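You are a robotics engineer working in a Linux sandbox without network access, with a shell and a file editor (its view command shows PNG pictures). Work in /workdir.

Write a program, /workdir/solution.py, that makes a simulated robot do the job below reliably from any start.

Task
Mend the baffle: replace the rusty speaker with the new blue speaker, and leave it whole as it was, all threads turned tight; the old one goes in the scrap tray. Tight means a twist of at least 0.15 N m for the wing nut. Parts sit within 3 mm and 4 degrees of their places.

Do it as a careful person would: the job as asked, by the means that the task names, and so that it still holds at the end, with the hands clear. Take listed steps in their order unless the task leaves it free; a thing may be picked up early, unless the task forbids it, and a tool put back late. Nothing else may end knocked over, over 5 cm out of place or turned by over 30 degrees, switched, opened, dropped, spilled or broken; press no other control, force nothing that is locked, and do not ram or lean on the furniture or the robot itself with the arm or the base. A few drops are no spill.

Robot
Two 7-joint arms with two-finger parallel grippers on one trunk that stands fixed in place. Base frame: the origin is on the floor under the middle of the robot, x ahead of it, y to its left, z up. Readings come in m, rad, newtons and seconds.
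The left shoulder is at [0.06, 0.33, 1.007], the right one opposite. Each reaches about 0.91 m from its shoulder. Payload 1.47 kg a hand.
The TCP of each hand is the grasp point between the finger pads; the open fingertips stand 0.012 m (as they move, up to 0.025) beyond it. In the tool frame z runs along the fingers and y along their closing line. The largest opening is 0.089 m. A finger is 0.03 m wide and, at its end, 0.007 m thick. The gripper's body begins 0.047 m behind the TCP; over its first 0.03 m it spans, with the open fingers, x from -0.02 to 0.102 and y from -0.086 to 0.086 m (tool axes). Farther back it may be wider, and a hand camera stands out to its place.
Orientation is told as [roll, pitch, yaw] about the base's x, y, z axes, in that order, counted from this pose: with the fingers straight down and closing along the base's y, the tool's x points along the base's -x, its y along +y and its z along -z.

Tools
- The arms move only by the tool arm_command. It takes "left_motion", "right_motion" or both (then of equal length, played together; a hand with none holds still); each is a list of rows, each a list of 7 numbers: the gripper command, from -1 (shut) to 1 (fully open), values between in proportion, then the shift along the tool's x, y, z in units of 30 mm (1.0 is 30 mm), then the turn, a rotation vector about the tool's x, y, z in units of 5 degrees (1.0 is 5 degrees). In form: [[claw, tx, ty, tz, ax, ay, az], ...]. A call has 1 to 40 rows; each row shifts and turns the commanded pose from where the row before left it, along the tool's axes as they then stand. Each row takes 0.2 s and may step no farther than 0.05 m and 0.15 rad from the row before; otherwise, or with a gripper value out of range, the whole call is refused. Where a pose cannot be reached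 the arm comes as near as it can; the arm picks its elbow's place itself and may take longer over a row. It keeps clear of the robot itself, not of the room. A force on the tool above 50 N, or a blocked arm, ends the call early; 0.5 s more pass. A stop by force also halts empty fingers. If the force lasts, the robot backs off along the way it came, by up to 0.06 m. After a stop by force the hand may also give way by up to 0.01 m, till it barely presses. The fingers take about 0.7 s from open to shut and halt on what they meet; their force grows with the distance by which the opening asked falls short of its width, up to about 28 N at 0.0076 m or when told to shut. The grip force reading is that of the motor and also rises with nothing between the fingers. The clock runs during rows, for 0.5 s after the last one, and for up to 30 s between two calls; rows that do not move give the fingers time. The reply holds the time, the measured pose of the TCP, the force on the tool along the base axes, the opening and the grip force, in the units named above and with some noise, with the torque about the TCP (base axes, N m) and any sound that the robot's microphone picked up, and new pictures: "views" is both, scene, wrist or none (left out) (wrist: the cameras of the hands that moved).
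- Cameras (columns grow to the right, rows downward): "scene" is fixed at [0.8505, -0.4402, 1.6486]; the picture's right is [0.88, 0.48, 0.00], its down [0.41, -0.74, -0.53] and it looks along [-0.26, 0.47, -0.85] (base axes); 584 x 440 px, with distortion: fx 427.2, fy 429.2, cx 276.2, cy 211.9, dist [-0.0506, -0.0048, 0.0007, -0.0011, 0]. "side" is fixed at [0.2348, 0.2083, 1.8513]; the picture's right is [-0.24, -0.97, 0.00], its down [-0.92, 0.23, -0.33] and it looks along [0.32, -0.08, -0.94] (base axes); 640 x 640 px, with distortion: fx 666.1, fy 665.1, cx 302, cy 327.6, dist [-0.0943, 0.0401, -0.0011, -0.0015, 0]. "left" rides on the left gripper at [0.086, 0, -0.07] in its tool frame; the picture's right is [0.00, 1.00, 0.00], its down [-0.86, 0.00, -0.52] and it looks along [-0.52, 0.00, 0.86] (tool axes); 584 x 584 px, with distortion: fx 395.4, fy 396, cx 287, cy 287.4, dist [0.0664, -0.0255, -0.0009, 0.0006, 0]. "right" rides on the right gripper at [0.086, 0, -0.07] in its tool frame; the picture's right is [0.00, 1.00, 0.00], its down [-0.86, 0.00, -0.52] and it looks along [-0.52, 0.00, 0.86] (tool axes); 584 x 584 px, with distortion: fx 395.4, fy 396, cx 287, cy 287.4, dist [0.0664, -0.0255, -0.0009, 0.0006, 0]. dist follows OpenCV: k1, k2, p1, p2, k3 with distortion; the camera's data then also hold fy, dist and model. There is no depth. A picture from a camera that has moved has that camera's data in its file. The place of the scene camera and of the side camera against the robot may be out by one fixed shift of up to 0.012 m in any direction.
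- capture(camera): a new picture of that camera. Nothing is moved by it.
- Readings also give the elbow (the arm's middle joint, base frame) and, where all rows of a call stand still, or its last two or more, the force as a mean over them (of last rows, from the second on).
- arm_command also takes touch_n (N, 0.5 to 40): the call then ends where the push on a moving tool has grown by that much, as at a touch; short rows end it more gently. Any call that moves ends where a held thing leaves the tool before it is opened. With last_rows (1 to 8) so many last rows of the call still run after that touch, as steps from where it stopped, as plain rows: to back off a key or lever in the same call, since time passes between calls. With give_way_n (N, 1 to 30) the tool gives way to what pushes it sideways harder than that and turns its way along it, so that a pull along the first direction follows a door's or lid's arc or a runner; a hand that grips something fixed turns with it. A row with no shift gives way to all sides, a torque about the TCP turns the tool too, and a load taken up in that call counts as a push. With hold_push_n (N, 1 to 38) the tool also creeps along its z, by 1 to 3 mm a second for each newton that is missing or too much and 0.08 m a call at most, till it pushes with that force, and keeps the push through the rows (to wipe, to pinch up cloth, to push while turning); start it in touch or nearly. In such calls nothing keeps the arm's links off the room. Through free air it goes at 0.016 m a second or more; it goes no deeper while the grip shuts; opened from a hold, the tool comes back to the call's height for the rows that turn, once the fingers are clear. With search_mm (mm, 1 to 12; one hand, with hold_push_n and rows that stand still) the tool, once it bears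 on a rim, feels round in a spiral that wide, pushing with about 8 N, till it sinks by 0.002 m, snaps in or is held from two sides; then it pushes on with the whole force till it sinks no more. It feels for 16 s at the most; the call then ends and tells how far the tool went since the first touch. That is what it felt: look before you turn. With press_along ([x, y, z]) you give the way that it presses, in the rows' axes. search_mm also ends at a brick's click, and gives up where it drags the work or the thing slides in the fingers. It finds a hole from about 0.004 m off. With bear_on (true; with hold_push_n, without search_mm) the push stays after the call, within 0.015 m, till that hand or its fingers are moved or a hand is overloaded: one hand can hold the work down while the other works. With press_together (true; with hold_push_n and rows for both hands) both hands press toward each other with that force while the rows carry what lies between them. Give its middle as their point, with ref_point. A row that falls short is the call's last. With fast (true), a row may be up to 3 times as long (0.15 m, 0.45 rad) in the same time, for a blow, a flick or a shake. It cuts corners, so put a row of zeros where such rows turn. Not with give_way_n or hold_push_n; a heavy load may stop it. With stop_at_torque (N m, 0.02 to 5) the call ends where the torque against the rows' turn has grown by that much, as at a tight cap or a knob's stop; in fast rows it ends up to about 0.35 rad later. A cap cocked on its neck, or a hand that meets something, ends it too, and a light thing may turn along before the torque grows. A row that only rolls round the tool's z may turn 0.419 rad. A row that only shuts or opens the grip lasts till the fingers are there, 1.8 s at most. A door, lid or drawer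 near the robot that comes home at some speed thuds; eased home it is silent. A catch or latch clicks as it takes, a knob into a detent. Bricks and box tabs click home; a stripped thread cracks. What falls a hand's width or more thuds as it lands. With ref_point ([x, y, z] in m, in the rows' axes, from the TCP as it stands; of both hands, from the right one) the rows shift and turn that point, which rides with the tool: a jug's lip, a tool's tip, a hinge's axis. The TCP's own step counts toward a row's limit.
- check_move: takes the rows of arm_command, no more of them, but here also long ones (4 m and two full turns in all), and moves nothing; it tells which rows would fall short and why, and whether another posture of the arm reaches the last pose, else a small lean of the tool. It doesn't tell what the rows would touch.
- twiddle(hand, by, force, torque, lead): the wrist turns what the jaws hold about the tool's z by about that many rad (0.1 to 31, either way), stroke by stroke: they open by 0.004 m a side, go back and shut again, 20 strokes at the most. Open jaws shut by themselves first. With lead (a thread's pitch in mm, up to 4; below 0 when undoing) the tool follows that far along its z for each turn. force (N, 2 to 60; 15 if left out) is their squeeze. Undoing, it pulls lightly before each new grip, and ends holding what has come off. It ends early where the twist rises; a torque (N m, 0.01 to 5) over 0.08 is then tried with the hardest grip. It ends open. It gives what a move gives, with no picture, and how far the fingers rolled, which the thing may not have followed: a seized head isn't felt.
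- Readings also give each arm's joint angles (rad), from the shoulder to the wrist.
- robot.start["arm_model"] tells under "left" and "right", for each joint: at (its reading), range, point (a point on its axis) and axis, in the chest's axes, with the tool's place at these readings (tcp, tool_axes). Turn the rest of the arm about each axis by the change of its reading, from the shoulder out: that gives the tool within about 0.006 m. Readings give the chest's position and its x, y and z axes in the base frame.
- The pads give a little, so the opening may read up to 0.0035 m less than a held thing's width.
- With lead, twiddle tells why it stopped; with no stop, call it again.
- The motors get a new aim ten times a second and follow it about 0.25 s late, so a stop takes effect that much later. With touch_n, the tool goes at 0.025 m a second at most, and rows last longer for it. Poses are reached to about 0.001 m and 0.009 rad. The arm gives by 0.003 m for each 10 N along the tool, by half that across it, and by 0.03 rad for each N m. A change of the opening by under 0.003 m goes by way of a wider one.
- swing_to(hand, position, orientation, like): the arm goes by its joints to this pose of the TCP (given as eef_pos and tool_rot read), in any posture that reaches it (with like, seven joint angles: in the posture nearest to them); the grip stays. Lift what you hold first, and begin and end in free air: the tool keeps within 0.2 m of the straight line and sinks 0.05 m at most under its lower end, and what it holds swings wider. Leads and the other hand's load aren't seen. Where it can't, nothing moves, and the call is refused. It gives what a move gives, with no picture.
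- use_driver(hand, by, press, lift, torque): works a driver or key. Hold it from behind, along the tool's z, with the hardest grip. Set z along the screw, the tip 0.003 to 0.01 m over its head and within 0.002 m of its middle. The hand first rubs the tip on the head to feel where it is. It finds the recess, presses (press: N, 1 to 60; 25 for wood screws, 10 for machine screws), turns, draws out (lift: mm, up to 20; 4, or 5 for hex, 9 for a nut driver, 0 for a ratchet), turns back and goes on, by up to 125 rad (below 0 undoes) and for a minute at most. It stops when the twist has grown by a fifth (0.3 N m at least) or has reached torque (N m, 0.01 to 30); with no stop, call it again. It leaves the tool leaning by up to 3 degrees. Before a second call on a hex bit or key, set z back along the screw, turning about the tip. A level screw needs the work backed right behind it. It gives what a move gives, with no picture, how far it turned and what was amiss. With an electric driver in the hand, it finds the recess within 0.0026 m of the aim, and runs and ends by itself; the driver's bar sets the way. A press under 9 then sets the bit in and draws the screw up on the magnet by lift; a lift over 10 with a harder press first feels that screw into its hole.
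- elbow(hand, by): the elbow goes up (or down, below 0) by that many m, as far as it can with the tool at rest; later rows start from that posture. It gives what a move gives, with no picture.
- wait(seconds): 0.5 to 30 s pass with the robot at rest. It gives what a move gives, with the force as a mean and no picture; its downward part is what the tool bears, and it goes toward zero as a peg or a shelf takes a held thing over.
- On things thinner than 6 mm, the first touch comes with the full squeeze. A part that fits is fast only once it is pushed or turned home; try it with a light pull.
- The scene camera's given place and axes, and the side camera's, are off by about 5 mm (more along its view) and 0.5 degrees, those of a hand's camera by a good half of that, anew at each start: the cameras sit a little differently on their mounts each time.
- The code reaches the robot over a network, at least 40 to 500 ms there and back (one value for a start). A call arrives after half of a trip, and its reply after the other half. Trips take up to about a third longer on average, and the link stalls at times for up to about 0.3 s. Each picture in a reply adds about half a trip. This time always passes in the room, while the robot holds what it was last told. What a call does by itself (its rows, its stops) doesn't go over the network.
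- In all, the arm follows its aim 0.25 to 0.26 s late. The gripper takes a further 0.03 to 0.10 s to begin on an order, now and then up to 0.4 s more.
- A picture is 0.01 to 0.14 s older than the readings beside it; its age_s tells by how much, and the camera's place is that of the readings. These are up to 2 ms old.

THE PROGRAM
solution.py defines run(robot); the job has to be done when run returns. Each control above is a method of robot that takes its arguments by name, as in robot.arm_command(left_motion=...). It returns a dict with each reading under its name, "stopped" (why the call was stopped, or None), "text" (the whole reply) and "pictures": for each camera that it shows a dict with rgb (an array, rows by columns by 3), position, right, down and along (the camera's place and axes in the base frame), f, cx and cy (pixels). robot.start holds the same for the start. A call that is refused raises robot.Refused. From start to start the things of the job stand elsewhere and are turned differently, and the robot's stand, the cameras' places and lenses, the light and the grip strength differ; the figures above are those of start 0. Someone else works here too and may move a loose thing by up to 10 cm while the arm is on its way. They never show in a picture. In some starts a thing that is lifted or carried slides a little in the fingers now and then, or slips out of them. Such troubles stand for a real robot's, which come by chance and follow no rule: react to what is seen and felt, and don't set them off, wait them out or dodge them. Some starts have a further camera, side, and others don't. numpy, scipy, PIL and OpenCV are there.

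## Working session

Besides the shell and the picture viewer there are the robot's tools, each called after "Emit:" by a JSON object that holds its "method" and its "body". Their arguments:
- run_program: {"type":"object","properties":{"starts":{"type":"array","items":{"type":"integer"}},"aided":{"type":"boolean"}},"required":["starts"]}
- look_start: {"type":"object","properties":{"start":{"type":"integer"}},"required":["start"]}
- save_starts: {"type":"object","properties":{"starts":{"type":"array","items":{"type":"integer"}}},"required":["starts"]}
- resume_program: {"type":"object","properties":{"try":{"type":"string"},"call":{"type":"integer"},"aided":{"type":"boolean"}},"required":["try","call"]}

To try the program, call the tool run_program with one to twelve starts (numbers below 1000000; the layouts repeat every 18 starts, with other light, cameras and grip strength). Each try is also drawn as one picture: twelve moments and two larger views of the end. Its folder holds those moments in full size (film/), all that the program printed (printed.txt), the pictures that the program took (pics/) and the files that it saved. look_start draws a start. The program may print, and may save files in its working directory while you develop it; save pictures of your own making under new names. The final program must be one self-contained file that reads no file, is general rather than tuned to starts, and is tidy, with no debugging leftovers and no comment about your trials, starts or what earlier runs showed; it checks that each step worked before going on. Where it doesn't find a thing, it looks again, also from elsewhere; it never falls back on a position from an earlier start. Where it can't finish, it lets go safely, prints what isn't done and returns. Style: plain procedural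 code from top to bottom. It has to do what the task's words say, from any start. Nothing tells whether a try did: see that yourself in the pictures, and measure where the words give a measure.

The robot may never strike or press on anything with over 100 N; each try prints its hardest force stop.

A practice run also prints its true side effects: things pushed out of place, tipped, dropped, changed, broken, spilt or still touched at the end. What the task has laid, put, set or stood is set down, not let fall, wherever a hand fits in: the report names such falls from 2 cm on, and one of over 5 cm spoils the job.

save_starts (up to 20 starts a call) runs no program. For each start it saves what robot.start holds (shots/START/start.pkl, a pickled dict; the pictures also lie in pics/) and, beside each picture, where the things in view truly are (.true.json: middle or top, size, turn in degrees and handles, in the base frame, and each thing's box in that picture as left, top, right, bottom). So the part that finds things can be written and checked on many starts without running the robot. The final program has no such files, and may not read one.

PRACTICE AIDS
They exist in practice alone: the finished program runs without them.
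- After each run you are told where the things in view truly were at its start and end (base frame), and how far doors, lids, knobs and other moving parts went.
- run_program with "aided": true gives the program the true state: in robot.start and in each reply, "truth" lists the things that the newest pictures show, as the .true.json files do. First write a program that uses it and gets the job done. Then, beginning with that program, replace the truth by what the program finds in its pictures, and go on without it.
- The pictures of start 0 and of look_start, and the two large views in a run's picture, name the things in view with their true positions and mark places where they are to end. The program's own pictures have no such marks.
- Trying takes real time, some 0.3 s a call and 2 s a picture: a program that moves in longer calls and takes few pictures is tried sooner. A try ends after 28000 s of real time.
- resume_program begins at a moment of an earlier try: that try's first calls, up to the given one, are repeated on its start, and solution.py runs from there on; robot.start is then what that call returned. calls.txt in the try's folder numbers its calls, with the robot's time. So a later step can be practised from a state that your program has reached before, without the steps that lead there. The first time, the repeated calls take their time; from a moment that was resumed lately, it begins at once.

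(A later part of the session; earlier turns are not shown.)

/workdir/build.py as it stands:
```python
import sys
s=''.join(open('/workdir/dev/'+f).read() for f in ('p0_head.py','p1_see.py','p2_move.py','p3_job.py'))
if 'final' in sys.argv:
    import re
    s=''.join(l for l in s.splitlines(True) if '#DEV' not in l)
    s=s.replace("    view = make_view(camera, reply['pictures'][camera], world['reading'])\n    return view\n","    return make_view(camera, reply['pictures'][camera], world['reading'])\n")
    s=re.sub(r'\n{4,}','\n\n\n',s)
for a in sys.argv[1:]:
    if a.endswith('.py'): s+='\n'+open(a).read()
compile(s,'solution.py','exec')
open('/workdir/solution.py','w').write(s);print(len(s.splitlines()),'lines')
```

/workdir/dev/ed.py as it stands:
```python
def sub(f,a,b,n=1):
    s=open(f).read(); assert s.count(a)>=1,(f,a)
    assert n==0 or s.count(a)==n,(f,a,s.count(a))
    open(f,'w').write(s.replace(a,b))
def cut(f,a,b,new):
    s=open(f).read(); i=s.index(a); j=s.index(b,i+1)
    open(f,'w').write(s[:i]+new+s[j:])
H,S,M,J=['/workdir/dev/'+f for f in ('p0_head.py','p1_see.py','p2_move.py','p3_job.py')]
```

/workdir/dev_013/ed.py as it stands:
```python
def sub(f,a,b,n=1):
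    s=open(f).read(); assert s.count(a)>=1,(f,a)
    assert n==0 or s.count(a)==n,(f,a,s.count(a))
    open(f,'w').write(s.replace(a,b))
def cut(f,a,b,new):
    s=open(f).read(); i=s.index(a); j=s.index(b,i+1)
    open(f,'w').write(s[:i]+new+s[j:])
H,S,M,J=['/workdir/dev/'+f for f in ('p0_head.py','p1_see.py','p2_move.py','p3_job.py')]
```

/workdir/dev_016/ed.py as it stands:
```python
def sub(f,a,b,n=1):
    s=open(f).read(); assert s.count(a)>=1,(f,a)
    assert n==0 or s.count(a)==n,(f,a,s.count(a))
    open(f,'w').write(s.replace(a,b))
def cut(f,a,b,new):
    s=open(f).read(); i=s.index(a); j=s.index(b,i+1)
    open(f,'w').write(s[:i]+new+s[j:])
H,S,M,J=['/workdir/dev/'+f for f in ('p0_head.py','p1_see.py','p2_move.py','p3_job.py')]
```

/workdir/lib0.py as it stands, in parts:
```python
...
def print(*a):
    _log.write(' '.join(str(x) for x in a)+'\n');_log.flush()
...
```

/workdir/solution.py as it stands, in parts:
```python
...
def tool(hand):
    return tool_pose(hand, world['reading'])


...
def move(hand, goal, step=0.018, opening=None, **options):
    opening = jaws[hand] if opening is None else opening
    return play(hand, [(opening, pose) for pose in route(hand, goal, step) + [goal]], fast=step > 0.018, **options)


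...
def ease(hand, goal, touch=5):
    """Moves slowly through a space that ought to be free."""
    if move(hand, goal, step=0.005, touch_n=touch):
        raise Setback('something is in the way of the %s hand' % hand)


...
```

Emit:
{"method": "run_program", "body": {"starts": [55,66,72,74,76,77,79,82,83,86], "aided": true}}

```text
start 55: the program ran to its end; ended at 1533 s after 800 calls; force stops 0; side effects: none; picture: runs/019_start55/film.png
truly, at the start (base frame, m): baffle board middle [0.694, 0.059, 0.764], turned -92.0 degrees; blue speaker middle [0.637, 0.339, 0.78], turned -88.0 degrees; clamp ring middle [0.694, 0.059, 0.783], turned -92.0 degrees; wing nut middle [0.761, -0.013, 0.782], turned -92.0 degrees; wing nut middle [0.766, 0.125, 0.782], turned -92.0 degrees; wing nut middle [0.628, 0.131, 0.782], turned -92.0 degrees; wing nut middle [0.622, -0.008, 0.782], turned -92.0 degrees; rusty speaker middle [0.694, 0.059, 0.804], turned -92.0 degrees; scrap top [0.659, -0.285, 0.744], turned -91.0 degrees; scrap tray middle [0.659, -0.285, 0.755], turned -91.0 degrees
truly, at the end (base frame, m): baffle board middle [0.584, 0.055, 0.764], turned -90.0 degrees; blue speaker middle [0.584, 0.054, 0.805], turned -89.0 degrees; clamp ring middle [0.583, 0.055, 0.783], turned -89.0 degrees; wing nut middle [0.653, -0.014, 0.787], turned 94.0 degrees; wing nut middle [0.652, 0.124, 0.787], turned 90.0 degrees; wing nut middle [0.514, 0.123, 0.787], turned 96.0 degrees; wing nut middle [0.515, -0.015, 0.787], turned 90.0 degrees; rusty speaker middle [0.66, -0.285, 0.784], turned -104.0 degrees; scrap top [0.659, -0.285, 0.744], turned -91.0 degrees
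RESULT nut (-1, -1) True
RESULT nut (1, 1) True
RESULT nut (-1, 1) True
RESULT nut (1, -1) True
NUTS parked 4 []
Setback: the ring is not in the fingers
RESULT ring True
NUTS ring out 0.147 4 []
NUTS rusty 0.095 True 4 []
NUTS rusty 0.101 True 4 []
NUTS rusty 0.123 True 4 []
NUTS blue 0.187 True 4 []
NUTS blue 0.082 True 4 []
NUTS blue 0.154 True 4 []
Setback: the ring is not in the fingers
RESULT ring back True
NUTS ring in 0.022 4 []
RESULT put on (-1, -1) True
RESULT put on (1, 1) True
RESULT put on (-1, 1) True
RESULT put on (1, -1) True

start 66: the program ran to its end; ended at 1583 s after 801 calls; force stops 0; side effects: none; picture: runs/019_start66/film.png
truly, at the start (base frame, m): baffle board middle [0.643, 0.056, 0.764], turned -75.0 degrees; blue speaker middle [0.69, 0.359, 0.78], turned -169.0 degrees; clamp ring middle [0.643, 0.056, 0.783], turned -75.0 degrees; wing nut middle [0.728, 0.007, 0.782], turned -75.0 degrees; wing nut middle [0.692, 0.141, 0.782], turned -75.0 degrees; wing nut middle [0.558, 0.105, 0.782], turned -75.0 degrees; wing nut middle [0.594, -0.029, 0.782], turned -75.0 degrees; rusty speaker middle [0.643, 0.056, 0.804], turned -75.0 degrees; scrap top [0.636, -0.276, 0.744], turned -71.0 degrees; scrap tray middle [0.636, -0.276, 0.755], turned -71.0 degrees
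truly, at the end (base frame, m): baffle board middle [0.58, 0.087, 0.764], turned -73.0 degrees; blue speaker middle [0.58, 0.086, 0.805], turned -73.0 degrees; clamp ring middle [0.58, 0.086, 0.783], turned -73.0 degrees; wing nut middle [0.667, 0.041, 0.787], turned 107.0 degrees; wing nut middle [0.626, 0.173, 0.787], turned 106.0 degrees; wing nut middle [0.494, 0.132, 0.787], turned 108.0 degrees; wing nut middle [0.535, 0.0, 0.787], turned 109.0 degrees; rusty speaker middle [0.637, -0.275, 0.784], turned -71.0 degrees; scrap top [0.636, -0.276, 0.744], turned -71.0 degrees; scrap tray middle [0.636, -0.276, 0.755], turned -71.0 degrees
RESULT nut (-1, -1) True
RESULT nut (1, 1) True
RESULT nut (-1, 1) True
RESULT nut (1, -1) True
NUTS parked 4 []
Setback: the ring is not in the fingers
RESULT ring True
NUTS ring out 0.010 4 []
NUTS rusty 0.120 True 4 []
NUTS rusty 0.128 True 4 []
NUTS rusty 0.053 True 4 []
NUTS blue 0.035 True 4 []
NUTS blue 0.180 True 4 []
NUTS blue 0.108 True 4 []
Setback: the ring is not in the fingers
RESULT ring back True
NUTS ring in 0.054 4 []
RESULT put on (-1, -1) True
RESULT put on (1, 1) True
RESULT put on (-1, 1) True
RESULT put on (1, -1) True

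start 72: the program ran to its end; ended at 1456 s after 758 calls; force stops 0; side effects: none; picture: runs/019_start72/film.png
truly, at the start (base frame, m): baffle board middle [0.621, 0.197, 0.764], turned -103.0 degrees; blue speaker middle [0.645, 0.507, 0.78], turned -34.0 degrees; clamp ring middle [0.621, 0.197, 0.783], turned -103.0 degrees; wing nut middle [0.674, 0.114, 0.782], turned -103.0 degrees; wing nut middle [0.704, 0.249, 0.782], turned -103.0 degrees; wing nut middle [0.569, 0.28, 0.782], turned -103.0 degrees; wing nut middle [0.538, 0.145, 0.782], turned -103.0 degrees; rusty speaker middle [0.621, 0.197, 0.804], turned -103.0 degrees; scrap top [0.625, -0.173, 0.744], turned -64.0 degrees; scrap tray middle [0.625, -0.173, 0.755], turned -64.0 degrees
truly, at the end (base frame, m): baffle board middle [0.619, 0.197, 0.764], turned -103.0 degrees; blue speaker middle [0.618, 0.196, 0.805], turned -103.0 degrees; clamp ring middle [0.619, 0.196, 0.783], turned -103.0 degrees; wing nut middle [0.671, 0.114, 0.787], turned 80.0 degrees; wing nut middle [0.702, 0.249, 0.787], turned -98.0 degrees; wing nut middle [0.567, 0.279, 0.787], turned -100.0 degrees; wing nut middle [0.536, 0.144, 0.787], turned 77.0 degrees; rusty speaker middle [0.624, -0.172, 0.784], turned -117.0 degrees; scrap top [0.625, -0.174, 0.744], turned -65.0 degrees
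RESULT nut (-1, -1) True
RESULT nut (1, 1) True
RESULT nut (-1, 1) True
RESULT nut (1, -1) True
NUTS parked 4 []
Setback: the ring is not in the fingers
RESULT ring True
NUTS ring out 0.106 4 []
NUTS rusty 0.041 True 4 []
NUTS rusty 0.060 True 4 []
NUTS rusty 0.167 True 4 []
NUTS blue 0.162 True 4 []
NUTS blue 0.148 True 4 []
NUTS blue 0.128 True 4 []
Setback: the ring is not in the fingers
RESULT ring back True
NUTS ring in 0.079 4 []
RESULT put on (-1, -1) True
RESULT put on (1, 1) True
RESULT put on (-1, 1) True
RESULT put on (1, -1) True

start 74: the program ran to its end; ended at 1320 s after 796 calls; force stops 0; side effects: none; picture: runs/019_start74/film.png
truly, at the start (base frame, m): baffle board middle [0.658, 0.214, 0.764], turned -85.0 degrees; blue speaker middle [0.662, 0.525, 0.78], turned -24.0 degrees; clamp ring middle [0.658, 0.214, 0.783], turned -85.0 degrees; wing nut middle [0.732, 0.151, 0.782], turned -85.0 degrees; wing nut middle [0.721, 0.289, 0.782], turned -85.0 degrees; wing nut middle [0.583, 0.277, 0.782], turned -85.0 degrees; wing nut middle [0.594, 0.139, 0.782], turned -85.0 degrees; rusty speaker middle [0.658, 0.214, 0.804], turned -85.0 degrees; scrap top [0.612, -0.152, 0.744], turned -79.0 degrees; scrap tray middle [0.612, -0.152, 0.755], turned -79.0 degrees
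truly, at the end (base frame, m): baffle board middle [0.623, 0.225, 0.764], turned -85.0 degrees; blue speaker middle [0.623, 0.225, 0.805], turned -86.0 degrees; clamp ring middle [0.623, 0.225, 0.783], turned -85.0 degrees; wing nut middle [0.698, 0.162, 0.787], turned 95.0 degrees; wing nut middle [0.686, 0.3, 0.787], turned 98.0 degrees; wing nut middle [0.548, 0.288, 0.787], turned 98.0 degrees; wing nut middle [0.56, 0.15, 0.787], turned 93.0 degrees; rusty speaker middle [0.612, -0.152, 0.784], turned -98.0 degrees; scrap top [0.612, -0.152, 0.744], turned -79.0 degrees
RESULT nut (-1, -1) True
RESULT nut (1, 1) True
RESULT nut (-1, 1) True
RESULT nut (1, -1) True
NUTS parked 4 []
Setback: the ring is not in the fingers
RESULT ring True
NUTS ring out 0.029 4 []
NUTS rusty 0.060 True 4 []
NUTS rusty 0.120 True 4 []
NUTS rusty 0.180 True 4 []
NUTS blue 0.103 True 4 []
Setback: the blue speaker is no longer where it was
NUTS blue 0.191 True 4 []
NUTS blue 0.057 True 4 []
Setback: the ring is not in the fingers
RESULT ring back True
NUTS ring in 0.194 4 []
RESULT put on (-1, -1) True
RESULT put on (1, 1) True
RESULT put on (-1, 1) True
RESULT put on (1, -1) True

start 76: the program ran to its end; ended at 1620 s after 787 calls; force stops 0; side effects: none; picture: runs/019_start76/film.png
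truly, at the start (base frame, m): baffle board middle [0.638, 0.089, 0.764], turned -82.0 degrees; blue speaker middle [0.679, 0.391, 0.78], turned -85.0 degrees; clamp ring middle [0.638, 0.089, 0.783], turned -82.0 degrees; wing nut middle [0.716, 0.03, 0.782], turned -82.0 degrees; wing nut middle [0.698, 0.167, 0.782], turned -82.0 degrees; wing nut middle [0.561, 0.149, 0.782], turned -82.0 degrees; wing nut middle [0.579, 0.012, 0.782], turned -82.0 degrees; rusty speaker middle [0.638, 0.089, 0.804], turned -82.0 degrees; scrap top [0.625, -0.247, 0.744], turned -83.0 degrees; scrap tray middle [0.625, -0.247, 0.755], turned -83.0 degrees
truly, at the end (base frame, m): baffle board middle [0.59, 0.112, 0.764], turned -83.0 degrees; blue speaker middle [0.591, 0.111, 0.805], turned -84.0 degrees; clamp ring middle [0.591, 0.112, 0.783], turned -83.0 degrees; wing nut middle [0.667, 0.051, 0.787], turned 96.0 degrees; wing nut middle [0.651, 0.189, 0.787], turned 96.0 degrees; wing nut middle [0.513, 0.172, 0.787], turned 98.0 degrees; wing nut middle [0.53, 0.035, 0.787], turned 100.0 degrees; rusty speaker middle [0.626, -0.247, 0.784], turned -87.0 degrees; scrap top [0.625, -0.247, 0.744], turned -83.0 degrees
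RESULT nut (-1, -1) True
RESULT nut (1, 1) True
RESULT nut (-1, 1) True
RESULT nut (1, -1) True
NUTS parked 4 []
Setback: the ring is not in the fingers
RESULT ring True
NUTS ring out 0.060 4 []
NUTS rusty 0.193 True 4 []
NUTS rusty 0.120 True 4 []
NUTS rusty 0.018 True 4 []
NUTS blue 0.076 True 4 []
NUTS blue 0.025 True 4 []
NUTS blue 0.101 True 4 []
Setback: the ring is not in the fingers
RESULT ring back True
NUTS ring in 0.016 4 []
RESULT put on (-1, -1) True
RESULT put on (1, 1) True
RESULT put on (-1, 1) True
RESULT put on (1, -1) True

start 77: the program ran to its end; ended at 1446 s after 785 calls; force stops 0; side effects: none; picture: runs/019_start77/film.png
truly, at the start (base frame, m): baffle board middle [0.587, 0.008, 0.764], turned -87.0 degrees; blue speaker middle [0.563, 0.366, 0.78], turned 26.0 degrees; clamp ring middle [0.587, 0.008, 0.783], turned -87.0 degrees; wing nut middle [0.66, -0.057, 0.782], turned -87.0 degrees; wing nut middle [0.652, 0.081, 0.782], turned -87.0 degrees; wing nut middle [0.514, 0.073, 0.782], turned -87.0 degrees; wing nut middle [0.522, -0.065, 0.782], turned -87.0 degrees; rusty speaker middle [0.587, 0.008, 0.804], turned -87.0 degrees; scrap top [0.523, -0.324, 0.744], turned -94.0 degrees; scrap tray middle [0.523, -0.324, 0.755], turned -94.0 degrees
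truly, at the end (base frame, m): baffle board middle [0.548, 0.034, 0.764], turned -87.0 degrees; blue speaker middle [0.548, 0.033, 0.805], turned -87.0 degrees; clamp ring middle [0.548, 0.034, 0.783], turned -87.0 degrees; wing nut middle [0.62, -0.032, 0.787], turned 95.0 degrees; wing nut middle [0.613, 0.107, 0.787], turned 92.0 degrees; wing nut middle [0.475, 0.099, 0.787], turned 90.0 degrees; wing nut middle [0.482, -0.039, 0.787], turned 96.0 degrees; rusty speaker middle [0.526, -0.324, 0.784], turned -106.0 degrees; scrap top [0.523, -0.324, 0.744], turned -94.0 degrees; scrap tray middle [0.523, -0.324, 0.755], turned -94.0 degrees
RESULT nut (-1, -1) True
RESULT nut (1, 1) True
RESULT nut (-1, 1) True
RESULT nut (1, -1) True
NUTS parked 4 []
Setback: the ring is not in the fingers
RESULT ring True
NUTS ring out 0.060 4 []
NUTS rusty 0.029 True 4 []
NUTS rusty 0.086 True 4 []
NUTS rusty 0.193 True 4 []
NUTS blue 0.042 True 4 []
NUTS blue 0.090 True 4 []
NUTS blue 0.126 True 4 []
Setback: the ring is not in the fingers
RESULT ring back True
NUTS ring in 0.184 4 []
RESULT put on (-1, -1) True
RESULT put on (1, 1) True
RESULT put on (-1, 1) True
RESULT put on (1, -1) True

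start 79: the program ran to its end; ended at 1404 s after 803 calls; force stops 0; side effects: none; picture: runs/019_start79/film.png
truly, at the start (base frame, m): baffle board middle [0.54, 0.155, 0.764], turned -107.0 degrees; blue speaker middle [0.617, 0.512, 0.78], turned 148.0 degrees; clamp ring middle [0.54, 0.155, 0.783], turned -107.0 degrees; wing nut middle [0.586, 0.068, 0.782], turned -107.0 degrees; wing nut middle [0.626, 0.201, 0.782], turned -107.0 degrees; wing nut middle [0.494, 0.241, 0.782], turned -107.0 degrees; wing nut middle [0.453, 0.109, 0.782], turned -107.0 degrees; rusty speaker middle [0.54, 0.155, 0.804], turned -107.0 degrees; scrap top [0.491, -0.189, 0.744], turned -81.0 degrees; scrap tray middle [0.491, -0.189, 0.755], turned -81.0 degrees; leaflet middle [0.827, 0.155, 0.873], turned -89.0 degrees
truly, at the end (base frame, m): baffle board middle [0.538, 0.154, 0.764], turned -107.0 degrees; blue speaker middle [0.539, 0.152, 0.805], turned -107.0 degrees; clamp ring middle [0.538, 0.154, 0.783], turned -107.0 degrees; wing nut middle [0.584, 0.067, 0.787], turned 71.0 degrees; wing nut middle [0.625, 0.199, 0.787], turned -107.0 degrees; wing nut middle [0.493, 0.24, 0.787], turned -104.0 degrees; wing nut middle [0.451, 0.108, 0.787], turned 71.0 degrees; rusty speaker middle [0.491, -0.197, 0.784], turned -100.0 degrees; scrap top [0.491, -0.198, 0.744], turned -82.0 degrees; scrap tray middle [0.491, -0.198, 0.755], turned -82.0 degrees
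RESULT nut (-1, -1) True
RESULT nut (1, 1) True
RESULT nut (-1, 1) True
RESULT nut (1, -1) True
NUTS parked 4 []
Setback: the ring is not in the fingers
Setback: the ring is not in the fingers
RESULT ring True
NUTS ring out 0.107 4 []
NUTS rusty 0.190 True 4 []
Setback: the rusty speaker has shifted in the fingers
NUTS rusty 0.155 True 4 []
NUTS rusty 0.164 True 4 []
NUTS blue 0.071 True 4 []
NUTS blue 0.063 True 4 []
NUTS blue 0.012 True 4 []
Setback: the ring is not in the fingers
RESULT ring back True
NUTS ring in 0.083 4 []
RESULT put on (-1, -1) True
RESULT put on (1, 1) True
RESULT put on (-1, 1) True
RESULT put on (1, -1) True

start 82: the program ran to its end; ended at 1398 s after 794 calls; force stops 0; side effects: none; picture: runs/019_start82/film.png
truly, at the start (base frame, m): baffle board middle [0.513, 0.144, 0.764], turned -96.0 degrees; blue speaker middle [0.554, 0.472, 0.78], turned -66.0 degrees; clamp ring middle [0.513, 0.144, 0.783], turned -96.0 degrees; wing nut middle [0.574, 0.067, 0.782], turned -96.0 degrees; wing nut middle [0.589, 0.205, 0.782], turned -96.0 degrees; wing nut middle [0.451, 0.22, 0.782], turned -96.0 degrees; wing nut middle [0.436, 0.082, 0.782], turned -96.0 degrees; rusty speaker middle [0.513, 0.144, 0.804], turned -96.0 degrees; scrap top [0.54, -0.194, 0.744], turned -74.0 degrees; scrap tray middle [0.54, -0.194, 0.755], turned -74.0 degrees
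truly, at the end (base frame, m): baffle board middle [0.502, 0.109, 0.764], turned -97.0 degrees; blue speaker middle [0.503, 0.11, 0.805], turned -98.0 degrees; clamp ring middle [0.502, 0.109, 0.783], turned -97.0 degrees; wing nut middle [0.562, 0.031, 0.787], turned 83.0 degrees; wing nut middle [0.579, 0.169, 0.787], turned 87.0 degrees; wing nut middle [0.442, 0.187, 0.787], turned 83.0 degrees; wing nut middle [0.424, 0.049, 0.787], turned 84.0 degrees; rusty speaker middle [0.541, -0.208, 0.784], turned -97.0 degrees; scrap top [0.541, -0.209, 0.744], turned -74.0 degrees; scrap tray middle [0.541, -0.209, 0.755], turned -74.0 degrees
RESULT nut (-1, -1) True
RESULT nut (1, 1) True
RESULT nut (-1, 1) True
RESULT nut (1, -1) True
NUTS parked 4 []
Setback: something is in the way of the left hand
Setback: the ring is not in the fingers
RESULT ring True
NUTS ring out 0.073 4 []
NUTS rusty 0.131 True 4 []
NUTS rusty 0.048 True 4 []
NUTS rusty 0.152 True 4 []
NUTS blue 0.127 True 4 []
NUTS blue 0.040 True 4 []
NUTS blue 0.147 True 4 []
Setback: the ring is not in the fingers
RESULT ring back True
NUTS ring in 0.173 4 []
RESULT put on (-1, -1) True
RESULT put on (1, 1) True
RESULT put on (-1, 1) True
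RESULT put on (1, -1) True

start 83: the program ran to its end; ended at 1444 s after 816 calls; force stops 0; side effects: none; picture: runs/019_start83/film.png
truly, at the start (base frame, m): baffle board middle [0.615, 0.06, 0.764], turned -84.0 degrees; blue speaker middle [0.61, 0.331, 0.78], turned 94.0 degrees; clamp ring middle [0.615, 0.06, 0.783], turned -84.0 degrees; wing nut middle [0.692, -0.002, 0.782], turned -84.0 degrees; wing nut middle [0.677, 0.136, 0.782], turned -84.0 degrees; wing nut middle [0.539, 0.121, 0.782], turned -84.0 degrees; wing nut middle [0.554, -0.016, 0.782], turned -84.0 degrees; rusty speaker middle [0.615, 0.06, 0.804], turned -84.0 degrees; scrap top [0.606, -0.273, 0.744], turned -75.0 degrees; scrap tray middle [0.606, -0.273, 0.755], turned -75.0 degrees
truly, at the end (base frame, m): baffle board middle [0.576, 0.082, 0.764], turned -85.0 degrees; blue speaker middle [0.577, 0.081, 0.805], turned -85.0 degrees; clamp ring middle [0.576, 0.082, 0.783], turned -85.0 degrees; wing nut middle [0.651, 0.019, 0.787], turned 95.0 degrees; wing nut middle [0.64, 0.157, 0.787], turned 98.0 degrees; wing nut middle [0.502, 0.146, 0.787], turned 98.0 degrees; wing nut middle [0.513, 0.008, 0.787], turned 98.0 degrees; rusty speaker middle [0.608, -0.272, 0.784], turned -111.0 degrees; scrap top [0.606, -0.273, 0.744], turned -75.0 degrees; scrap tray middle [0.606, -0.273, 0.755], turned -75.0 degrees
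RESULT nut (-1, -1) True
RESULT nut (1, 1) True
RESULT nut (-1, 1) True
RESULT nut (1, -1) True
NUTS parked 4 []
Setback: something is in the way of the left hand
Setback: the ring is not in the fingers
RESULT ring True
NUTS ring out 0.170 4 []
NUTS rusty 0.078 True 4 []
NUTS rusty 0.096 True 4 []
NUTS rusty 0.023 True 4 []
NUTS blue 0.129 True 4 []
NUTS blue 0.099 True 4 []
NUTS blue 0.079 True 4 []
Setback: the ring is not in the fingers
RESULT ring back True
NUTS ring in 0.129 4 []
RESULT put on (-1, -1) True
RESULT put on (1, 1) True
RESULT put on (-1, 1) True
RESULT put on (1, -1) True

start 86: the program ran to its end; ended at 1282 s after 753 calls; force stops 0; side effects: none; picture: runs/019_start86/film.png
truly, at the start (base frame, m): baffle board middle [0.568, 0.23, 0.764], turned -96.0 degrees; blue speaker middle [0.563, 0.518, 0.78], turned -113.0 degrees; clamp ring middle [0.568, 0.23, 0.783], turned -96.0 degrees; wing nut middle [0.629, 0.153, 0.782], turned -96.0 degrees; wing nut middle [0.644, 0.291, 0.782], turned -96.0 degrees; wing nut middle [0.507, 0.307, 0.782], turned -96.0 degrees; wing nut middle [0.491, 0.169, 0.782], turned -96.0 degrees; rusty speaker middle [0.568, 0.23, 0.804], turned -96.0 degrees; scrap top [0.581, -0.095, 0.744], turned -69.0 degrees; scrap tray middle [0.581, -0.095, 0.755], turned -69.0 degrees
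truly, at the end (base frame, m): baffle board middle [0.568, 0.229, 0.764], turned -96.0 degrees; blue speaker middle [0.568, 0.229, 0.805], turned -96.0 degrees; clamp ring middle [0.568, 0.23, 0.783], turned -96.0 degrees; wing nut middle [0.629, 0.153, 0.787], turned 87.0 degrees; wing nut middle [0.644, 0.291, 0.787], turned -95.0 degrees; wing nut middle [0.507, 0.306, 0.787], turned -95.0 degrees; wing nut middle [0.491, 0.168, 0.787], turned 85.0 degrees; rusty speaker middle [0.582, -0.095, 0.784], turned -120.0 degrees; scrap top [0.581, -0.095, 0.744], turned -69.0 degrees
RESULT nut (-1, -1) True
RESULT nut (1, 1) True
RESULT nut (-1, 1) True
RESULT nut (1, -1) True
NUTS parked 4 []
Setback: the ring is not in the fingers
RESULT ring True
NUTS ring out 0.097 4 []
NUTS rusty 0.050 True 4 []
NUTS rusty 0.034 True 4 []
NUTS rusty 0.021 True 4 []
NUTS blue 0.142 True 4 []
NUTS blue 0.021 True 4 []
NUTS blue 0.019 True 4 []
Setback: the ring is not in the fingers
RESULT ring back True
NUTS ring in 0.027 4 []
RESULT put on (-1, -1) True
RESULT put on (1, 1) True
RESULT put on (-1, 1) True
RESULT put on (1, -1) True
```

```bash
cd /workdir; md5sum solution.py; cd runs; for s in 82 83; do echo "== $s"; grep -B12 -A3 "SETBACK something" 019_start$s/log.txt | cut -c1-270; done
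```

```text
c288873751b592e388c3dc3c666942a5  solution.py
== 82
  575   fit board (512.5 144.2 739.9 y-6.1 t0.0) agree 1.00 from (512.3 144.3 739.9 y-6.1 t0.0) [#262 true 513 144 foot 740 y-96.0 t0]
  575 ===== remove_ring ()
  576     . 263 l 2 (539.5 131.8 970.2 y-22.2 t0.1) miss [-0.9 -1.  -1.7] F [-0.9, 0.8, -0.4] T [0.01, -0.02, -0.03] op 89.0 gf 0 j7 0.03
  577   fit ring (512.0 144.4 771.1 y-6.1 t0.0) agree 0.99 from (512.6 144.2 771.9 y-6.2 t0.0) [#265 true 513 144 foot 772 y-96.0 t0]
  580     . 266 l 10 (586.3 481.1 943.7 y15.7 t0.2) miss [1.9 3.5 1.3] F [-0.6, 0.1, -0.4] T [0.01, -0.03, 0.0] op 89.0 gf 0 j7 -0.03
  582   fit blue speaker (554.2 472.0 740.5 y0.0 t0.1) agree 1.00 from (555.5 469.5 742.4 y0.0 t0.1) [#268 true 554 472 foot 740 y-66.0 t0]
  584     . 269 l 7 (547.3 687.4 1042.8 y36.0 t0.3) miss [-0.8 -2.3  2.9] F [-1.2, 0.0, 0.4] T [0.01, 0.0, -0.02] op 89.0 gf 0 j7 -0.07
  585 free place (455.1 635.0 739.9 y40.1 t0.0) 0.014294625015322047
  590     . 274 l 16 (428.2 156.1 885.4 y83.7 t0.2) miss [1.  2.6 0.5] F [-0.3, 0.8, -0.1] T [-0.02, 0.03, 0.0] op 22.3 gf 0 j7 1.87
  592     . 275 l 7 (428.6 153.2 857.8 y83.7 t0.2) miss [ 1.4 -0.3 -1.1] F [-0.8, -0.7, 0.2] T [0.0, 0.0, -0.02] op 22.3 gf 0 j7 1.89
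  593   fit ring (512.8 143.8 771.9 y-6.1 t0.0) agree 0.79 from (512.2 144.4 771.9 y-6.1 t0.0) [#277 true 513 144 foot 772 y-96.0 t0]
  597     . 278 l 12 (426.9 151.9 802.6 y84.1 t0.1) miss [-0.9 -1.1 -1.3] F [-0.4, -0.6, -0.3] T [-0.01, 0.0, 0.01] op 22.3 gf 0 j7 1.96 stopped in row 12 (left hand): the force on the tool changed by as much as was asked; the commanded pose now l
  597 SETBACK something is in the way of the left hand
  599     . 279 l 6 (427.8 151.8 885.8 y84.1 t0.2) miss [ 0.9 -0.1  0.9] F [-0.3, -0.2, -0.4] T [0.0, 0.02, -0.02] op 22.3 gf 0 j7 1.89
  599 ===== remove_ring ()
  601     . 280 l 7 (540.9 130.2 972.7 y-22.5 t0.1) miss [ 0.9 -2.8  0.8] F [0.0, 0.0, -0.5] T [0.0, 0.02, -0.01] op 88.5 gf 0 j7 0.04
== 83
  605   fit board (579.2 81.7 739.8 y4.9 t0.0) agree 1.00 from (579.1 81.2 739.8 y5.0 t0.0) [#276 true 578 82 foot 740 y-85.0 t0]
  605 ===== remove_ring ()
  607     . 277 l 2 (605.8 68.7 972.1 y-25.4 t0.2) miss [-0.4  0.1  0.3] F [-0.8, 0.0, -0.3] T [-0.03, -0.03, -0.01] op 88.6 gf 0 j7 0.04
  608   fit ring (578.7 82.0 770.2 y4.9 t0.3) agree 0.97 from (579.1 81.5 771.8 y4.9 t0.0) [#279 true 578 82 foot 772 y-85.0 t0]
  611     . 280 l 8 (641.6 331.9 936.7 y-0.1 t0.1) miss [-0.2  0.2  0. ] F [0.3, 0.1, 0.2] T [0.03, 0.02, 0.03] op 88.6 gf 0 j7 -0.02
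  612   fit blue speaker (611.3 331.0 740.2 y0.0 t0.1) agree 1.00 from (611.8 331.6 736.7 y0.0 t0.3) [#282 true 610 331 foot 740 y94.0 t0]
  614     . 283 l 7 (609.6 541.2 1039.3 y21.2 t0.2) miss [ 0.6 -0.6 -0.5] F [0.5, -0.4, 0.2] T [-0.03, 0.02, -0.06] op 88.6 gf 0 j7 -0.04
  616 free place (505.0 489.9 739.8 y17.2 t0.0) 0.009383812027795988
  620     . 288 l 14 (493.9 76.8 884.9 y94.9 t0.3) miss [0.1 2.2 0.1] F [-0.3, 0.0, -1.2] T [-0.02, -0.04, 0.01] op 21.5 gf 0 j7 2.20
  622     . 289 l 7 (492.8 73.6 858.1 y94.8 t0.4) miss [-1.  -1.  -0.7] F [0.0, 0.2, 0.4] T [0.01, -0.05, -0.01] op 21.5 gf 0 j7 2.22
  623   fit ring (579.4 81.0 771.8 y4.9 t0.0) agree 0.77 from (579.0 82.0 771.8 y4.9 t0.0) [#291 true 578 82 foot 772 y-85.0 t0]
  627     . 292 l 12 (495.3 73.4 804.9 y94.9 t0.3) miss [ 1.1 -0.2  1.1] F [-0.6, 0.9, 0.8] T [0.0, -0.08, 0.0] op 21.5 gf 0 j7 2.23 stopped in row 12 (left hand): the force on the tool changed by as much as was asked; the commanded pose now l
  627 SETBACK something is in the way of the left hand
  629     . 293 l 6 (495.3 73.3 885.3 y94.9 t0.3) miss [ 0.  -0.1  0.5] F [0.7, 0.1, -0.2] T [0.0, -0.02, -0.04] op 21.5 gf 0 j7 2.21
  629 ===== remove_ring ()
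  631     . 294 l 8 (606.3 69.6 972.0 y-25.7 t0.1) miss [0.3 0.6 0.2] F [-0.1, -0.4, -0.5] T [0.03, 0.01, 0.0] op 89.0 gf 0 j7 0.08
```

```bash
cd /workdir/runs; for p in "74 no longer" "79 has shifted"; do s=${p%% *}; echo "== $s"; grep -v "^ *[0-9]*     \." 019_start$s/log.txt | grep -B7 -A3 "SETBACK.*${p#* }" | cut -c1-200; done
```

```text
== 74
  959   fit blue speaker (647.5 399.8 802.5 y8.3 t14.4) agree 0.10 from (630.7 404.0 799.2 y8.3 t0.2) [#548 true 644 453 foot 740 y-79.0 t0]
  959   fit blue speaker (643.7 452.8 740.2 y0.0 t0.1) agree 1.00 from (642.7 452.0 739.8 y0.0 t0.0) [#548 true 644 453 foot 740 y-79.0 t0]
  962   fit blue speaker (643.9 452.7 740.1 y0.0 t0.1) agree 1.00 from (643.6 452.7 739.8 y0.0 t0.0) [#551 true 644 453 foot 740 y-79.0 t0]
  966   fit blue speaker (643.0 451.0 739.8 y0.0 t0.0) agree 0.02 from (643.6 452.6 739.8 y0.0 t0.0) [#555 true 699 494 foot 740 y-79.0 t0]
  966   fit blue speaker (643.0 450.8 739.8 y0.0 t0.0) agree 0.03 from (643.6 452.6 739.8 y0.0 t0.0) [#555 true 699 494 foot 740 y-79.0 t0]
  966   fit blue speaker (643.8 451.4 737.5 y0.0 t1.6) agree 0.06 from (643.6 452.6 739.8 y0.0 t0.0) [#555 true 699 494 foot 740 y-79.0 t0]
  966   fit blue speaker (653.2 448.9 741.4 y0.0 t5.5) agree 0.04 from (643.6 452.6 739.8 y0.0 t0.0) [#555 true 699 494 foot 740 y-79.0 t0]
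  966 SETBACK the blue speaker is no longer where it was
  967 ===== shove ('blue speaker', <function run.<locals>.<lambda> at 0x7fd42411ff60>)
  970   fit blue speaker (641.0 453.5 740.8 y0.0 t1.6) agree 0.06 from (643.6 452.6 739.8 y0.0 t0.0) [#559 true 699 494 foot 740 y-79.0 t0]
  970   fit blue speaker (669.8 444.4 774.3 y0.0 t8.4) agree 0.10 from (643.6 452.6 739.8 y0.0 t0.0) [#559 true 699 494 foot 740 y-79.0 t0]
== 79
  800 DROPPED rusty speaker (8.5 -163.3 59.9 y0.2 t0.3)
  804 ===== shove ('rusty speaker', <function run.<locals>.<lambda> at 0x7f967c51bf60>)
  807   fit rusty speaker (490.1 1.8 768.1 y-19.4 t6.5) agree 0.25 from (498.6 -19.3 800.5 y-19.4 t0.2) [#411 true 489 -13 foot 735 y-97.0 t18]
  807   fit rusty speaker (493.2 -0.7 765.6 y-19.4 t18.4) agree 0.96 from (498.6 -19.3 800.5 y-19.4 t0.2) [#411 true 489 -13 foot 735 y-97.0 t18]
  810   fit rusty speaker (493.0 -0.8 765.6 y-19.4 t18.4) agree 0.89 from (493.2 -0.7 765.6 y-19.4 t18.4) [#414 true 489 -13 foot 735 y-97.0 t18]
  821   fit rusty speaker (494.1 -1.5 802.6 y-19.4 t22.1) agree 0.15 from (493.2 -0.5 798.9 y-19.5 t18.2) [#420 true 491 -10 foot 759 y-100.0 t16]
  821   fit rusty speaker (494.1 -3.5 802.7 y-19.6 t26.1) agree 0.30 from (493.2 -0.5 798.9 y-19.5 t18.2) [#420 true 491 -10 foot 759 y-100.0 t16]
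  821 SETBACK the rusty speaker has shifted in the fingers
  826 ===== shove ('rusty speaker', <function run.<locals>.<lambda> at 0x7f967c51bf60>)
  829   fit rusty speaker (495.2 1.1 766.1 y-19.5 t18.8) agree 1.00 from (493.6 -0.9 782.6 y-19.4 t18.2) [#426 true 491 -12 foot 736 y-99.0 t19]
  832   fit rusty speaker (494.8 1.2 766.1 y-19.5 t18.8) agree 0.92 from (495.2 1.1 766.1 y-19.5 t18.8) [#429 true 491 -12 foot 736 y-99.0 t19]
```

```bash
cd /workdir/runs; for d in 014_* 017_* 018_* 019_*; do awk -v d=$d '/===== remove_ring/{f=1} f&&/free place/{g=1} g&&/fit ring/{h=1;next} h{print d, substr($0,1,190); exit}' $d/log.txt; done | sed 's/  */ /g' | cut -c1-175
```

```text
014_start108 623 . 271 l 12 (539.8 216.2 804.3 y77.2 t0.3) miss [0.8 0.6 0.3] F [-2.1, -1.1, 3.2] T [-0.06, -0.17, -0.01] op 21.8 gf 0 j7 1.59
014_start109 631 . 285 l 13 (521.4 96.0 804.6 y89.9 t0.5) miss [ 1.1 -0.1 0.7] F [0.2, 0.4, 0.6] T [0.01, -0.04, -0.01] op 21.7 gf 0 j7 2.05
014_start110 596 . 285 l 13 (561.0 212.7 802.6 y95.0 t0.2) miss [-1.2 -0.6 -1.4] F [-0.7, -0.2, -0.6] T [-0.01, -0.01, -0.01] op 21.6 gf 0 j7 1.87
014_start111 673 . 285 l 12 (551.5 163.2 803.9 y101.0 t0.1) miss [-0.6 -0.6 -0. ] F [0.5, 0.8, -0.4] T [0.01, -0.02, 0.0] op 21.5 gf 0 j7 2.03
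014_start112 620 . 285 l 13 (521.9 102.3 803.3 y96.2 t0.3) miss [-0.3 0.9 -0.5] F [-0.4, 0.7, -0.6] T [-0.03, -0.03, 0.04] op 22.4 gf 0 j7 2.13
014_start113 603 . 285 l 13 (475.5 19.0 804.0 y93.0 t0.2) miss [-0.3 -1.3 0.1] F [-0.7, -0.9, 0.3] T [-0.03, 0.0, 0.0] op 21.8 gf 0 j7 2.33
014_start114 684 . 285 l 13 (543.2 144.6 804.9 y86.2 t0.4) miss [1.3 0.4 1. ] F [0.3, 0.2, 2.9] T [-0.01, -0.13, 0.03] op 22.0 gf 1 j7 1.87
014_start115 578 . 271 l 13 (458.2 180.4 805.7 y72.9 t0.2) miss [-0.7 0.5 1.6] F [0.1, 0.5, -0.3] T [0.02, -0.02, 0.01] op 21.7 gf 0 j7 1.66
014_start116 606 . 285 l 13 (580.1 290.9 804.7 y75.3 t0.1) miss [ 0.3 -1.9 0.8] F [0.6, -1.1, 0.2] T [0.0, -0.01, 0.01] op 21.9 gf 0 j7 1.36 stopped in row 13 (left hand): the
014_start117 591 . 271 l 12 (538.5 157.0 803.4 y88.3 t0.3) miss [-1.6 -0.4 -0.3] F [0.1, -0.5, 0.1] T [-0.01, 0.05, 0.05] op 21.7 gf 0 j7 1.88
014_start118 587 . 271 l 13 (428.9 152.6 803.8 y83.9 t0.4) miss [ 0.1 -0.3 -0. ] F [-0.6, 0.8, 1.5] T [-0.01, -0.14, -0.01] op 22.5 gf 0 j7 1.96
014_start119 698 . 285 l 13 (504.6 66.2 803.9 y94.7 t0.2) miss [-1.4 0.2 -0.1] F [0.0, 1.0, -0.1] T [0.03, -0.01, -0.02] op 21.5 gf 0 j7 2.20
017_start54 599 . 278 l 13 (537.4 215.6 804.6 y76.8 t0.1) miss [-1.2 0.7 0.7] F [0.2, 0.5, 1.0] T [-0.01, 0.01, 0.01] op 21.5 gf 0 j7 1.58
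017_start55 675 . 292 l 12 (497.5 95.7 804.7 y90.0 t0.2) miss [-0.5 -1. 0.9] F [1.5, -0.1, -0.2] T [-0.02, 0.0, -0.02] op 22.3 gf 0 j7 2.09
017_start57 611 . 292 l 12 (529.1 156.9 804.1 y101.6 t0.1) miss [-1.2 -1.5 0.4] F [0.3, 0.2, -0.1] T [0.01, 0.02, -0.01] op 22.4 gf 0 j7 2.09
017_start59 685 . 292 l 13 (469.0 24.9 804.1 y93.3 t0.4) miss [1.6 1.2 0.2] F [0.0, -0.3, -0.6] T [0.0, -0.02, 0.03] op 21.5 gf 0 j7 2.35
017_start60 663 . 292 l 13 (513.3 144.5 803.6 y86.3 t0.2) miss [ 0. -0.1 -0.5] F [-0.3, -0.1, -0.5] T [0.0, -0.01, -0.01] op 21.5 gf 0 j7 1.91
017_start61 613 . 278 l 13 (457.4 180.8 804.3 y72.6 t0.1) miss [-0.1 0.7 0.4] F [0.0, 0.0, -0.2] T [0.01, 0.0, 0.0] op 21.4 gf 0 j7 1.65
017_start63 653 . 292 l 12 (517.4 164.6 804.5 y88.2 t0.2) miss [0.5 0.5 0.5] F [-0.7, 0.1, -0.1] T [0.01, -0.01, 0.01] op 21.4 gf 0 j7 1.89
017_start66 688 . 292 l 13 (501.5 60.0 805.2 y107.5 t0.1) miss [-0.2 -0.5 1.4] F [-0.9, 0.7, -0.4] T [0.04, 0.02, -0.04] op 21.4 gf 0 j7 2.42
017_start67 584 . 278 l 13 (441.4 118.1 804.3 y91.5 t0.3) miss [0.5 0.5 0.3] F [0.0, 0.4, -0.1] T [-0.02, -0.01, -0.01] op 21.5 gf 0 j7 2.19
017_start69 689 . 292 l 13 (534.3 184.3 804.3 y72.2 t0.3) miss [-0.3 0. 0.3] F [0.3, -0.2, 0.2] T [-0.02, 0.02, -0.05] op 22.5 gf 0 j7 1.55
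017_start70 647 . 292 l 12 (521.9 138.3 802.9 y98.3 t0.2) miss [-0.2 -0.2 -1. ] F [-0.1, -0.1, 1.7] T [0.0, -0.12, 0.04] op 22.2 gf 0 j7 2.12
017_start71 712 . 292 l 12 (490.8 73.4 804.3 y95.3 t0.2) miss [ 0.4 -0.1 0.4] F [-1.4, -0.7, 0.6] T [0.04, -0.11, -0.01] op 22.2 gf 0 j7 2.23
018_start55 679 . 292 l 12 (497.9 95.9 803.6 y89.9 t0.2) miss [-0.5 -0.3 -0.4] F [-0.1, -0.1, -0.3] T [-0.01, 0.01, -0.01] op 22.2 gf 0 j7 2.09
018_start58 643 . 292 l 13 (504.2 101.2 804.4 y96.3 t0.0) miss [ 0.3 -1.1 0.6] F [-0.2, 0.2, 1.0] T [0.0, -0.03, -0.02] op 21.7 gf 0 j7 2.17
018_start62 622 . 292 l 12 (548.6 297.1 803.2 y75.5 t0.2) miss [-0.8 -0.3 -0.9] F [-0.7, -0.2, -0.5] T [0.0, 0.02, 0.01] op 21.7 gf 0 j7 1.37
018_start66 689 . 292 l 13 (498.7 62.1 805.0 y107.4 t0.2) miss [-0.8 0. 1. ] F [0.2, -1.0, -0.6] T [0.03, 0.0, 0.01] op 21.1 gf 0 j7 2.41
018_start70 650 . 292 l 12 (518.8 137.4 802.3 y98.3 t0.0) miss [-0.8 -1. -1.7] F [-2.1, 0.4, 0.7] T [0.05, -0.1, 0.04] op 21.5 gf 0 j7 2.12
018_start71 720 . 292 l 13 (490.0 71.8 804.5 y95.8 t0.3) miss [ 0.2 -1.2 0.7] F [-0.1, 0.8, -0.2] T [0.04, 0.0, 0.01] op 22.5 gf 0 j7 2.24
019_start55 670 . 292 l 12 (497.3 96.3 803.5 y90.1 t0.3) miss [-0.4 0. -0.4] F [-0.4, 0.6, -0.7] T [0.02, 0.04, -0.02] op 22.3 gf 0 j7 2.09
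019_start66 688 . 292 l 13 (501.5 60.5 804.4 y107.7 t0.1) miss [ 0.2 -0.2 0.5] F [-0.7, -0.3, 0.1] T [0.0, 0.01, -0.03] op 22.5 gf 0 j7 2.44
019_start72 647 . 278 l 12 (537.4 215.0 803.9 y77.4 t0.1) miss [-1.3 -0.5 -0.1] F [0.4, 0.6, -0.3] T [0.0, 0.02, 0.01] op 21.7 gf 0 j7 1.59
019_start74 600 . 292 l 13 (540.2 218.6 804.2 y94.9 t0.5) miss [1.6 0.7 0.4] F [-1.3, -0.4, 2.0] T [0.02, -0.13, -0.03] op 21.6 gf 0 j7 1.87
019_start76 706 . 292 l 13 (505.4 101.4 803.7 y96.6 t0.2) miss [-0.2 0.2 -0.2] F [-0.1, -0.1, 0.0] T [0.0, 0.02, 0.04] op 21.6 gf 0 j7 2.18
019_start77 648 . 292 l 12 (463.2 29.2 804.0 y93.5 t0.2) miss [-0.9 0.9 0.1] F [0.1, 0.0, -0.5] T [-0.01, 0.02, 0.04] op 21.4 gf 0 j7 2.35
019_start79 602 . 278 l 12 (458.3 180.0 803.0 y73.2 t0.2) miss [ 0.1 -0.3 -0.9] F [0.2, 0.2, -0.1] T [0.03, 0.01, -0.02] op 22.6 gf 0 j7 1.67
019_start82 597 . 278 l 12 (426.9 151.9 802.6 y84.1 t0.1) miss [-0.9 -1.1 -1.3] F [-0.4, -0.6, -0.3] T [-0.01, 0.0, 0.01] op 22.3 gf 0 j7 1.96 stopped in row 12 (left hand): t
019_start83 627 . 292 l 12 (495.3 73.4 804.9 y94.9 t0.3) miss [ 1.1 -0.2 1.1] F [-0.6, 0.9, 0.8] T [0.0, -0.08, 0.0] op 21.5 gf 0 j7 2.23 stopped in row 12 (left hand): the fo
019_start86 587 . 278 l 13 (483.7 239.2 803.6 y83.7 t0.3) miss [ 0.1 -0.1 -0.3] F [-1.6, 0.4, 0.7] T [0.01, -0.06, 0.04] op 21.2 gf 0 j7 1.70
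```

```bash
cd /workdir/runs; cat 014_*/log.txt 017_*/log.txt 018_*/log.txt 019_*/log.txt | grep -B1 "SETBACK something" | grep -v "^--" | cut -c1-200
```

```text
  606     . 285 l 13 (580.1 290.9 804.7 y75.3 t0.1) miss [ 0.3 -1.9  0.8] F [0.6, -1.1, 0.2] T [0.0, -0.01, 0.01] op 21.9 gf 0 j7 1.36 stopped in row 13 (left hand): the force on the tool changed by a
  606 SETBACK something is in the way of the left hand
 1515     . 752 l 12 (478.7 240.5 806.5 y103.6 t18.3) miss [1.3 0.  1.5] F [-0.6, 0.2, 0.3] T [0.05, -0.03, 0.01] op 21.1 gf 0 j7 1.40 stopped in row 12 (left hand): the force on the tool changed by a
 1515 SETBACK something is in the way of the left hand
  597     . 278 l 12 (426.9 151.9 802.6 y84.1 t0.1) miss [-0.9 -1.1 -1.3] F [-0.4, -0.6, -0.3] T [-0.01, 0.0, 0.01] op 22.3 gf 0 j7 1.96 stopped in row 12 (left hand): the force on the tool changed by
  597 SETBACK something is in the way of the left hand
  627     . 292 l 12 (495.3 73.4 804.9 y94.9 t0.3) miss [ 1.1 -0.2  1.1] F [-0.6, 0.9, 0.8] T [0.0, -0.08, 0.0] op 21.5 gf 0 j7 2.23 stopped in row 12 (left hand): the force on the tool changed by as 
  627 SETBACK something is in the way of the left hand
```

```bash
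cd /workdir; cat > /tmp/e3.py <<'EOF'
exec(open('/workdir/dev/ed.py').read())
sub(M, """    if move(hand, goal, step=0.005, touch_n=touch):
        raise""", """    stopped = move(hand, goal, step=0.005, touch_n=touch)
    if stopped and np.linalg.norm(tool(hand)[:3, 3] - goal[:3, 3]) > 0.0025:
        raise""")
EOF
python /tmp/e3.py; python build.py final; cp solution.py final/solution_v2.py; md5sum solution.py; grep -n "DEV\|pickle\|log(\|truth\|open(\|imwrite" solution.py; python -m pyflakes solution.py 2>&1 | head; python -c "import solution; print('imports ok')"; diff final/solution_v1.py solution.py; ls runs | sed 's/.*start//' | sort -n | uniq | tr '\n' ' '
```

```text
1318 lines
297ba5a0be9b4d90d0faf507b035ff83  solution.py
368:    ink = sum(np.log(sample(view['image'][..., 1], project(view, points)) + 5) for view in views)
python3.13: No module named pyflakes
imports ok
9,10c9,10
< # The table's height till it has been measured by touch (m).
< NOMINAL_TABLE = 0.74
---
> # The table's height till it has been measured by touch, and the least x at which a part is looked for (m).
> NOMINAL_TABLE, NEAREST = 0.74, 0.3
45,46c45,47
< # Where a loose nut waits, from the middle of the board (m).
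< PARKING = np.array([0.047, 0.104])
---
> # From the middle of the board (m): where a loose nut waits, and how far the free lane between the nuts runs sideways.
> PARKING = np.array([0.104, 0.047])
> LANE = 0.13
206c207
<         free = sample(view['free'], pixels)
---
>         free = sample(view['free'], pixels) * (points[..., 0] > NEAREST)
307,308c308,309
<          'blue speaker': (None, [0, 0.012, 0.024, 0.036], ROUND, 0.65),
<          'rusty speaker': (None, [0, 0.012, 0.024, 0.036], ROUND, 0.58),
---
>          'blue speaker': (None, [0, 0.012, 0.024, 0.034], ROUND, 0.65),
>          'rusty speaker': (None, [0, 0.012, 0.024, 0.034], ROUND, 0.58),
503a505,506
>         if not stopped and np.linalg.norm(miss[:3, 3]) > 0.025:
>             stopped = 'out of reach'
536c539,540
<     if move(hand, goal, step=0.005, touch_n=touch):
---
>     stopped = move(hand, goal, step=0.005, touch_n=touch)
>     if stopped and np.linalg.norm(tool(hand)[:3, 3] - goal[:3, 3]) > 0.0025:
630a635,646
> def guesses_for(view, name, near):
>     """Poses that a part may have: as last seen, lying level, or tipped on the edge of something."""
>     if apart(seen[name][:3, 3], near) < 0.01:
>         yield seen[name]
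>     level = likely_poses([view], name, near, 0.16)
>     yield from level
>     if SIGHT[name][2] != FLAT:
>         pivot = pose_of(UP * (RING_THICK if name == 'ring' else SPEAKER_HEIGHT))
>         for lean in ((0.35, 0, 0), (-0.35, 0, 0), (0, 0.35, 0), (0, -0.35, 0)):
>             yield pose_of(over_table(level[0][:3, 3], 0.03), yaw_of(level[0])) @ pivot @ pose_of(lean=lean) @ np.linalg.inv(pivot)
> 
> 
633,634c649
<     last = [seen[name]] if apart(seen[name][:3, 3], near) < 0.01 else []
<     for guess in last + likely_poses([view], name, near, 0.16):
---
>     for guess in guesses_for(view, name, near):
662a678
>             seen[name] = pose
709c725,728
<     part = confirm(snap(hand), name, seen[name], IN_PLANE)
---
>     view = snap(hand)
>     part = confirm(view, name, seen[name], IN_PLANE)
>     if part is None:
>         part = confirm(view, name, seen[name])
739,743c758,768
<     """Takes the lifted part over the goal."""
<     stopped = move(hand, tool_for(hand, raised(goal, load[hand]['height'] - goal[2, 3])))
<     check_hold(hand)
<     if stopped:
<         raise Setback('the %s met something on its way' % load[hand]['name'])
---
>     """Takes the lifted part over the goal; to the middle of the board and from there, it keeps to the free lane."""
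>     inner, outer = sorted((between(seen['board'], pose) for pose in (held(hand), goal)), key=lambda pose: abs(pose[1, 3]))
>     stages = [goal]
>     if np.hypot(*inner[:2, 3]) < 0.05 and abs(outer[1, 3]) > LANE:
>         inner[:2, 3] = 0, np.copysign(LANE, outer[1, 3])
>         stages.insert(0, seen['board'] @ inner)
>     for stage in stages:
>         stopped = move(hand, tool_for(hand, raised(stage, load[hand]['height'] - stage[2, 3])))
>         check_hold(hand)
>         if stopped:
>             raise Setback('the %s met something on its way' % load[hand]['name'])
803c828
<     x, y = grid(0.11, 0.005)
---
>     x, y = grid(0.12, 0.005)
818c843
<     lean = max(least_lean(hand, top) for top in tops) / np.cos(turn)
---
>     least = max(least_lean(hand, top) for top in tops) / np.cos(turn)
820c845,849
<     return speaker @ pose_of(UP * (MAGNET_GRIP + 0.01 * lean), heading, (0, -lean, 0)) @ DOWN
---
>     for lean in least + np.arange(0, 0.5, 0.02):
>         grasp = speaker @ pose_of(UP * (MAGNET_GRIP + 0.01 * lean), heading, (0, -lean, 0)) @ DOWN
>         if tilt_of(speaker) < 0.05 or stretch(hand, backed(grasp, 0.055)) <= REACH:
>             break
>     return grasp
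863c892
<     travel('left', raised(parking(CORNERS[0]), finger_length(0) + 0.012) @ DOWN, 0)
---
>     travel('left', on_board(WOOD_TOP + finger_length(0) + 0.012, -PARKING[::-1], -np.pi / 2) @ DOWN, 0)
887c916
<     """Where the nut of that corner waits on the board, with its x pointing outward."""
---
>     """Where the nut of that corner waits, on the near or far strip of the board, with its x pointing to its side."""
906c935
<     if overlap < 0.25:
---
>     if overlap < 0.25 or nut[2, 3] > stud[2] + 0.003:
997a1027
>     shift('left', UP * 0.025)
1026c1056
<     if abs(gap) > 0.002:
---
>     if not -0.0035 < gap < 0.002:
0 1 2 3 4 5 6 7 8 9 10 11 12 13 14 15 18 20 22 23 25 27 28 29 30 31 32 33 36 37 39 41 42 44 46 47 50 51 52 53 54 55 57 58 59 60 61 62 63 66 67 69 70 71 72 74 76 77 79 82 83 86 108 109 110 111 112 113 114 115 116 117 118 119 120 121 122 123 124 125 126 127 128 129 130 131 132 133 134 135 136 137 250001 250005 700003 700007 700011 999999 
```

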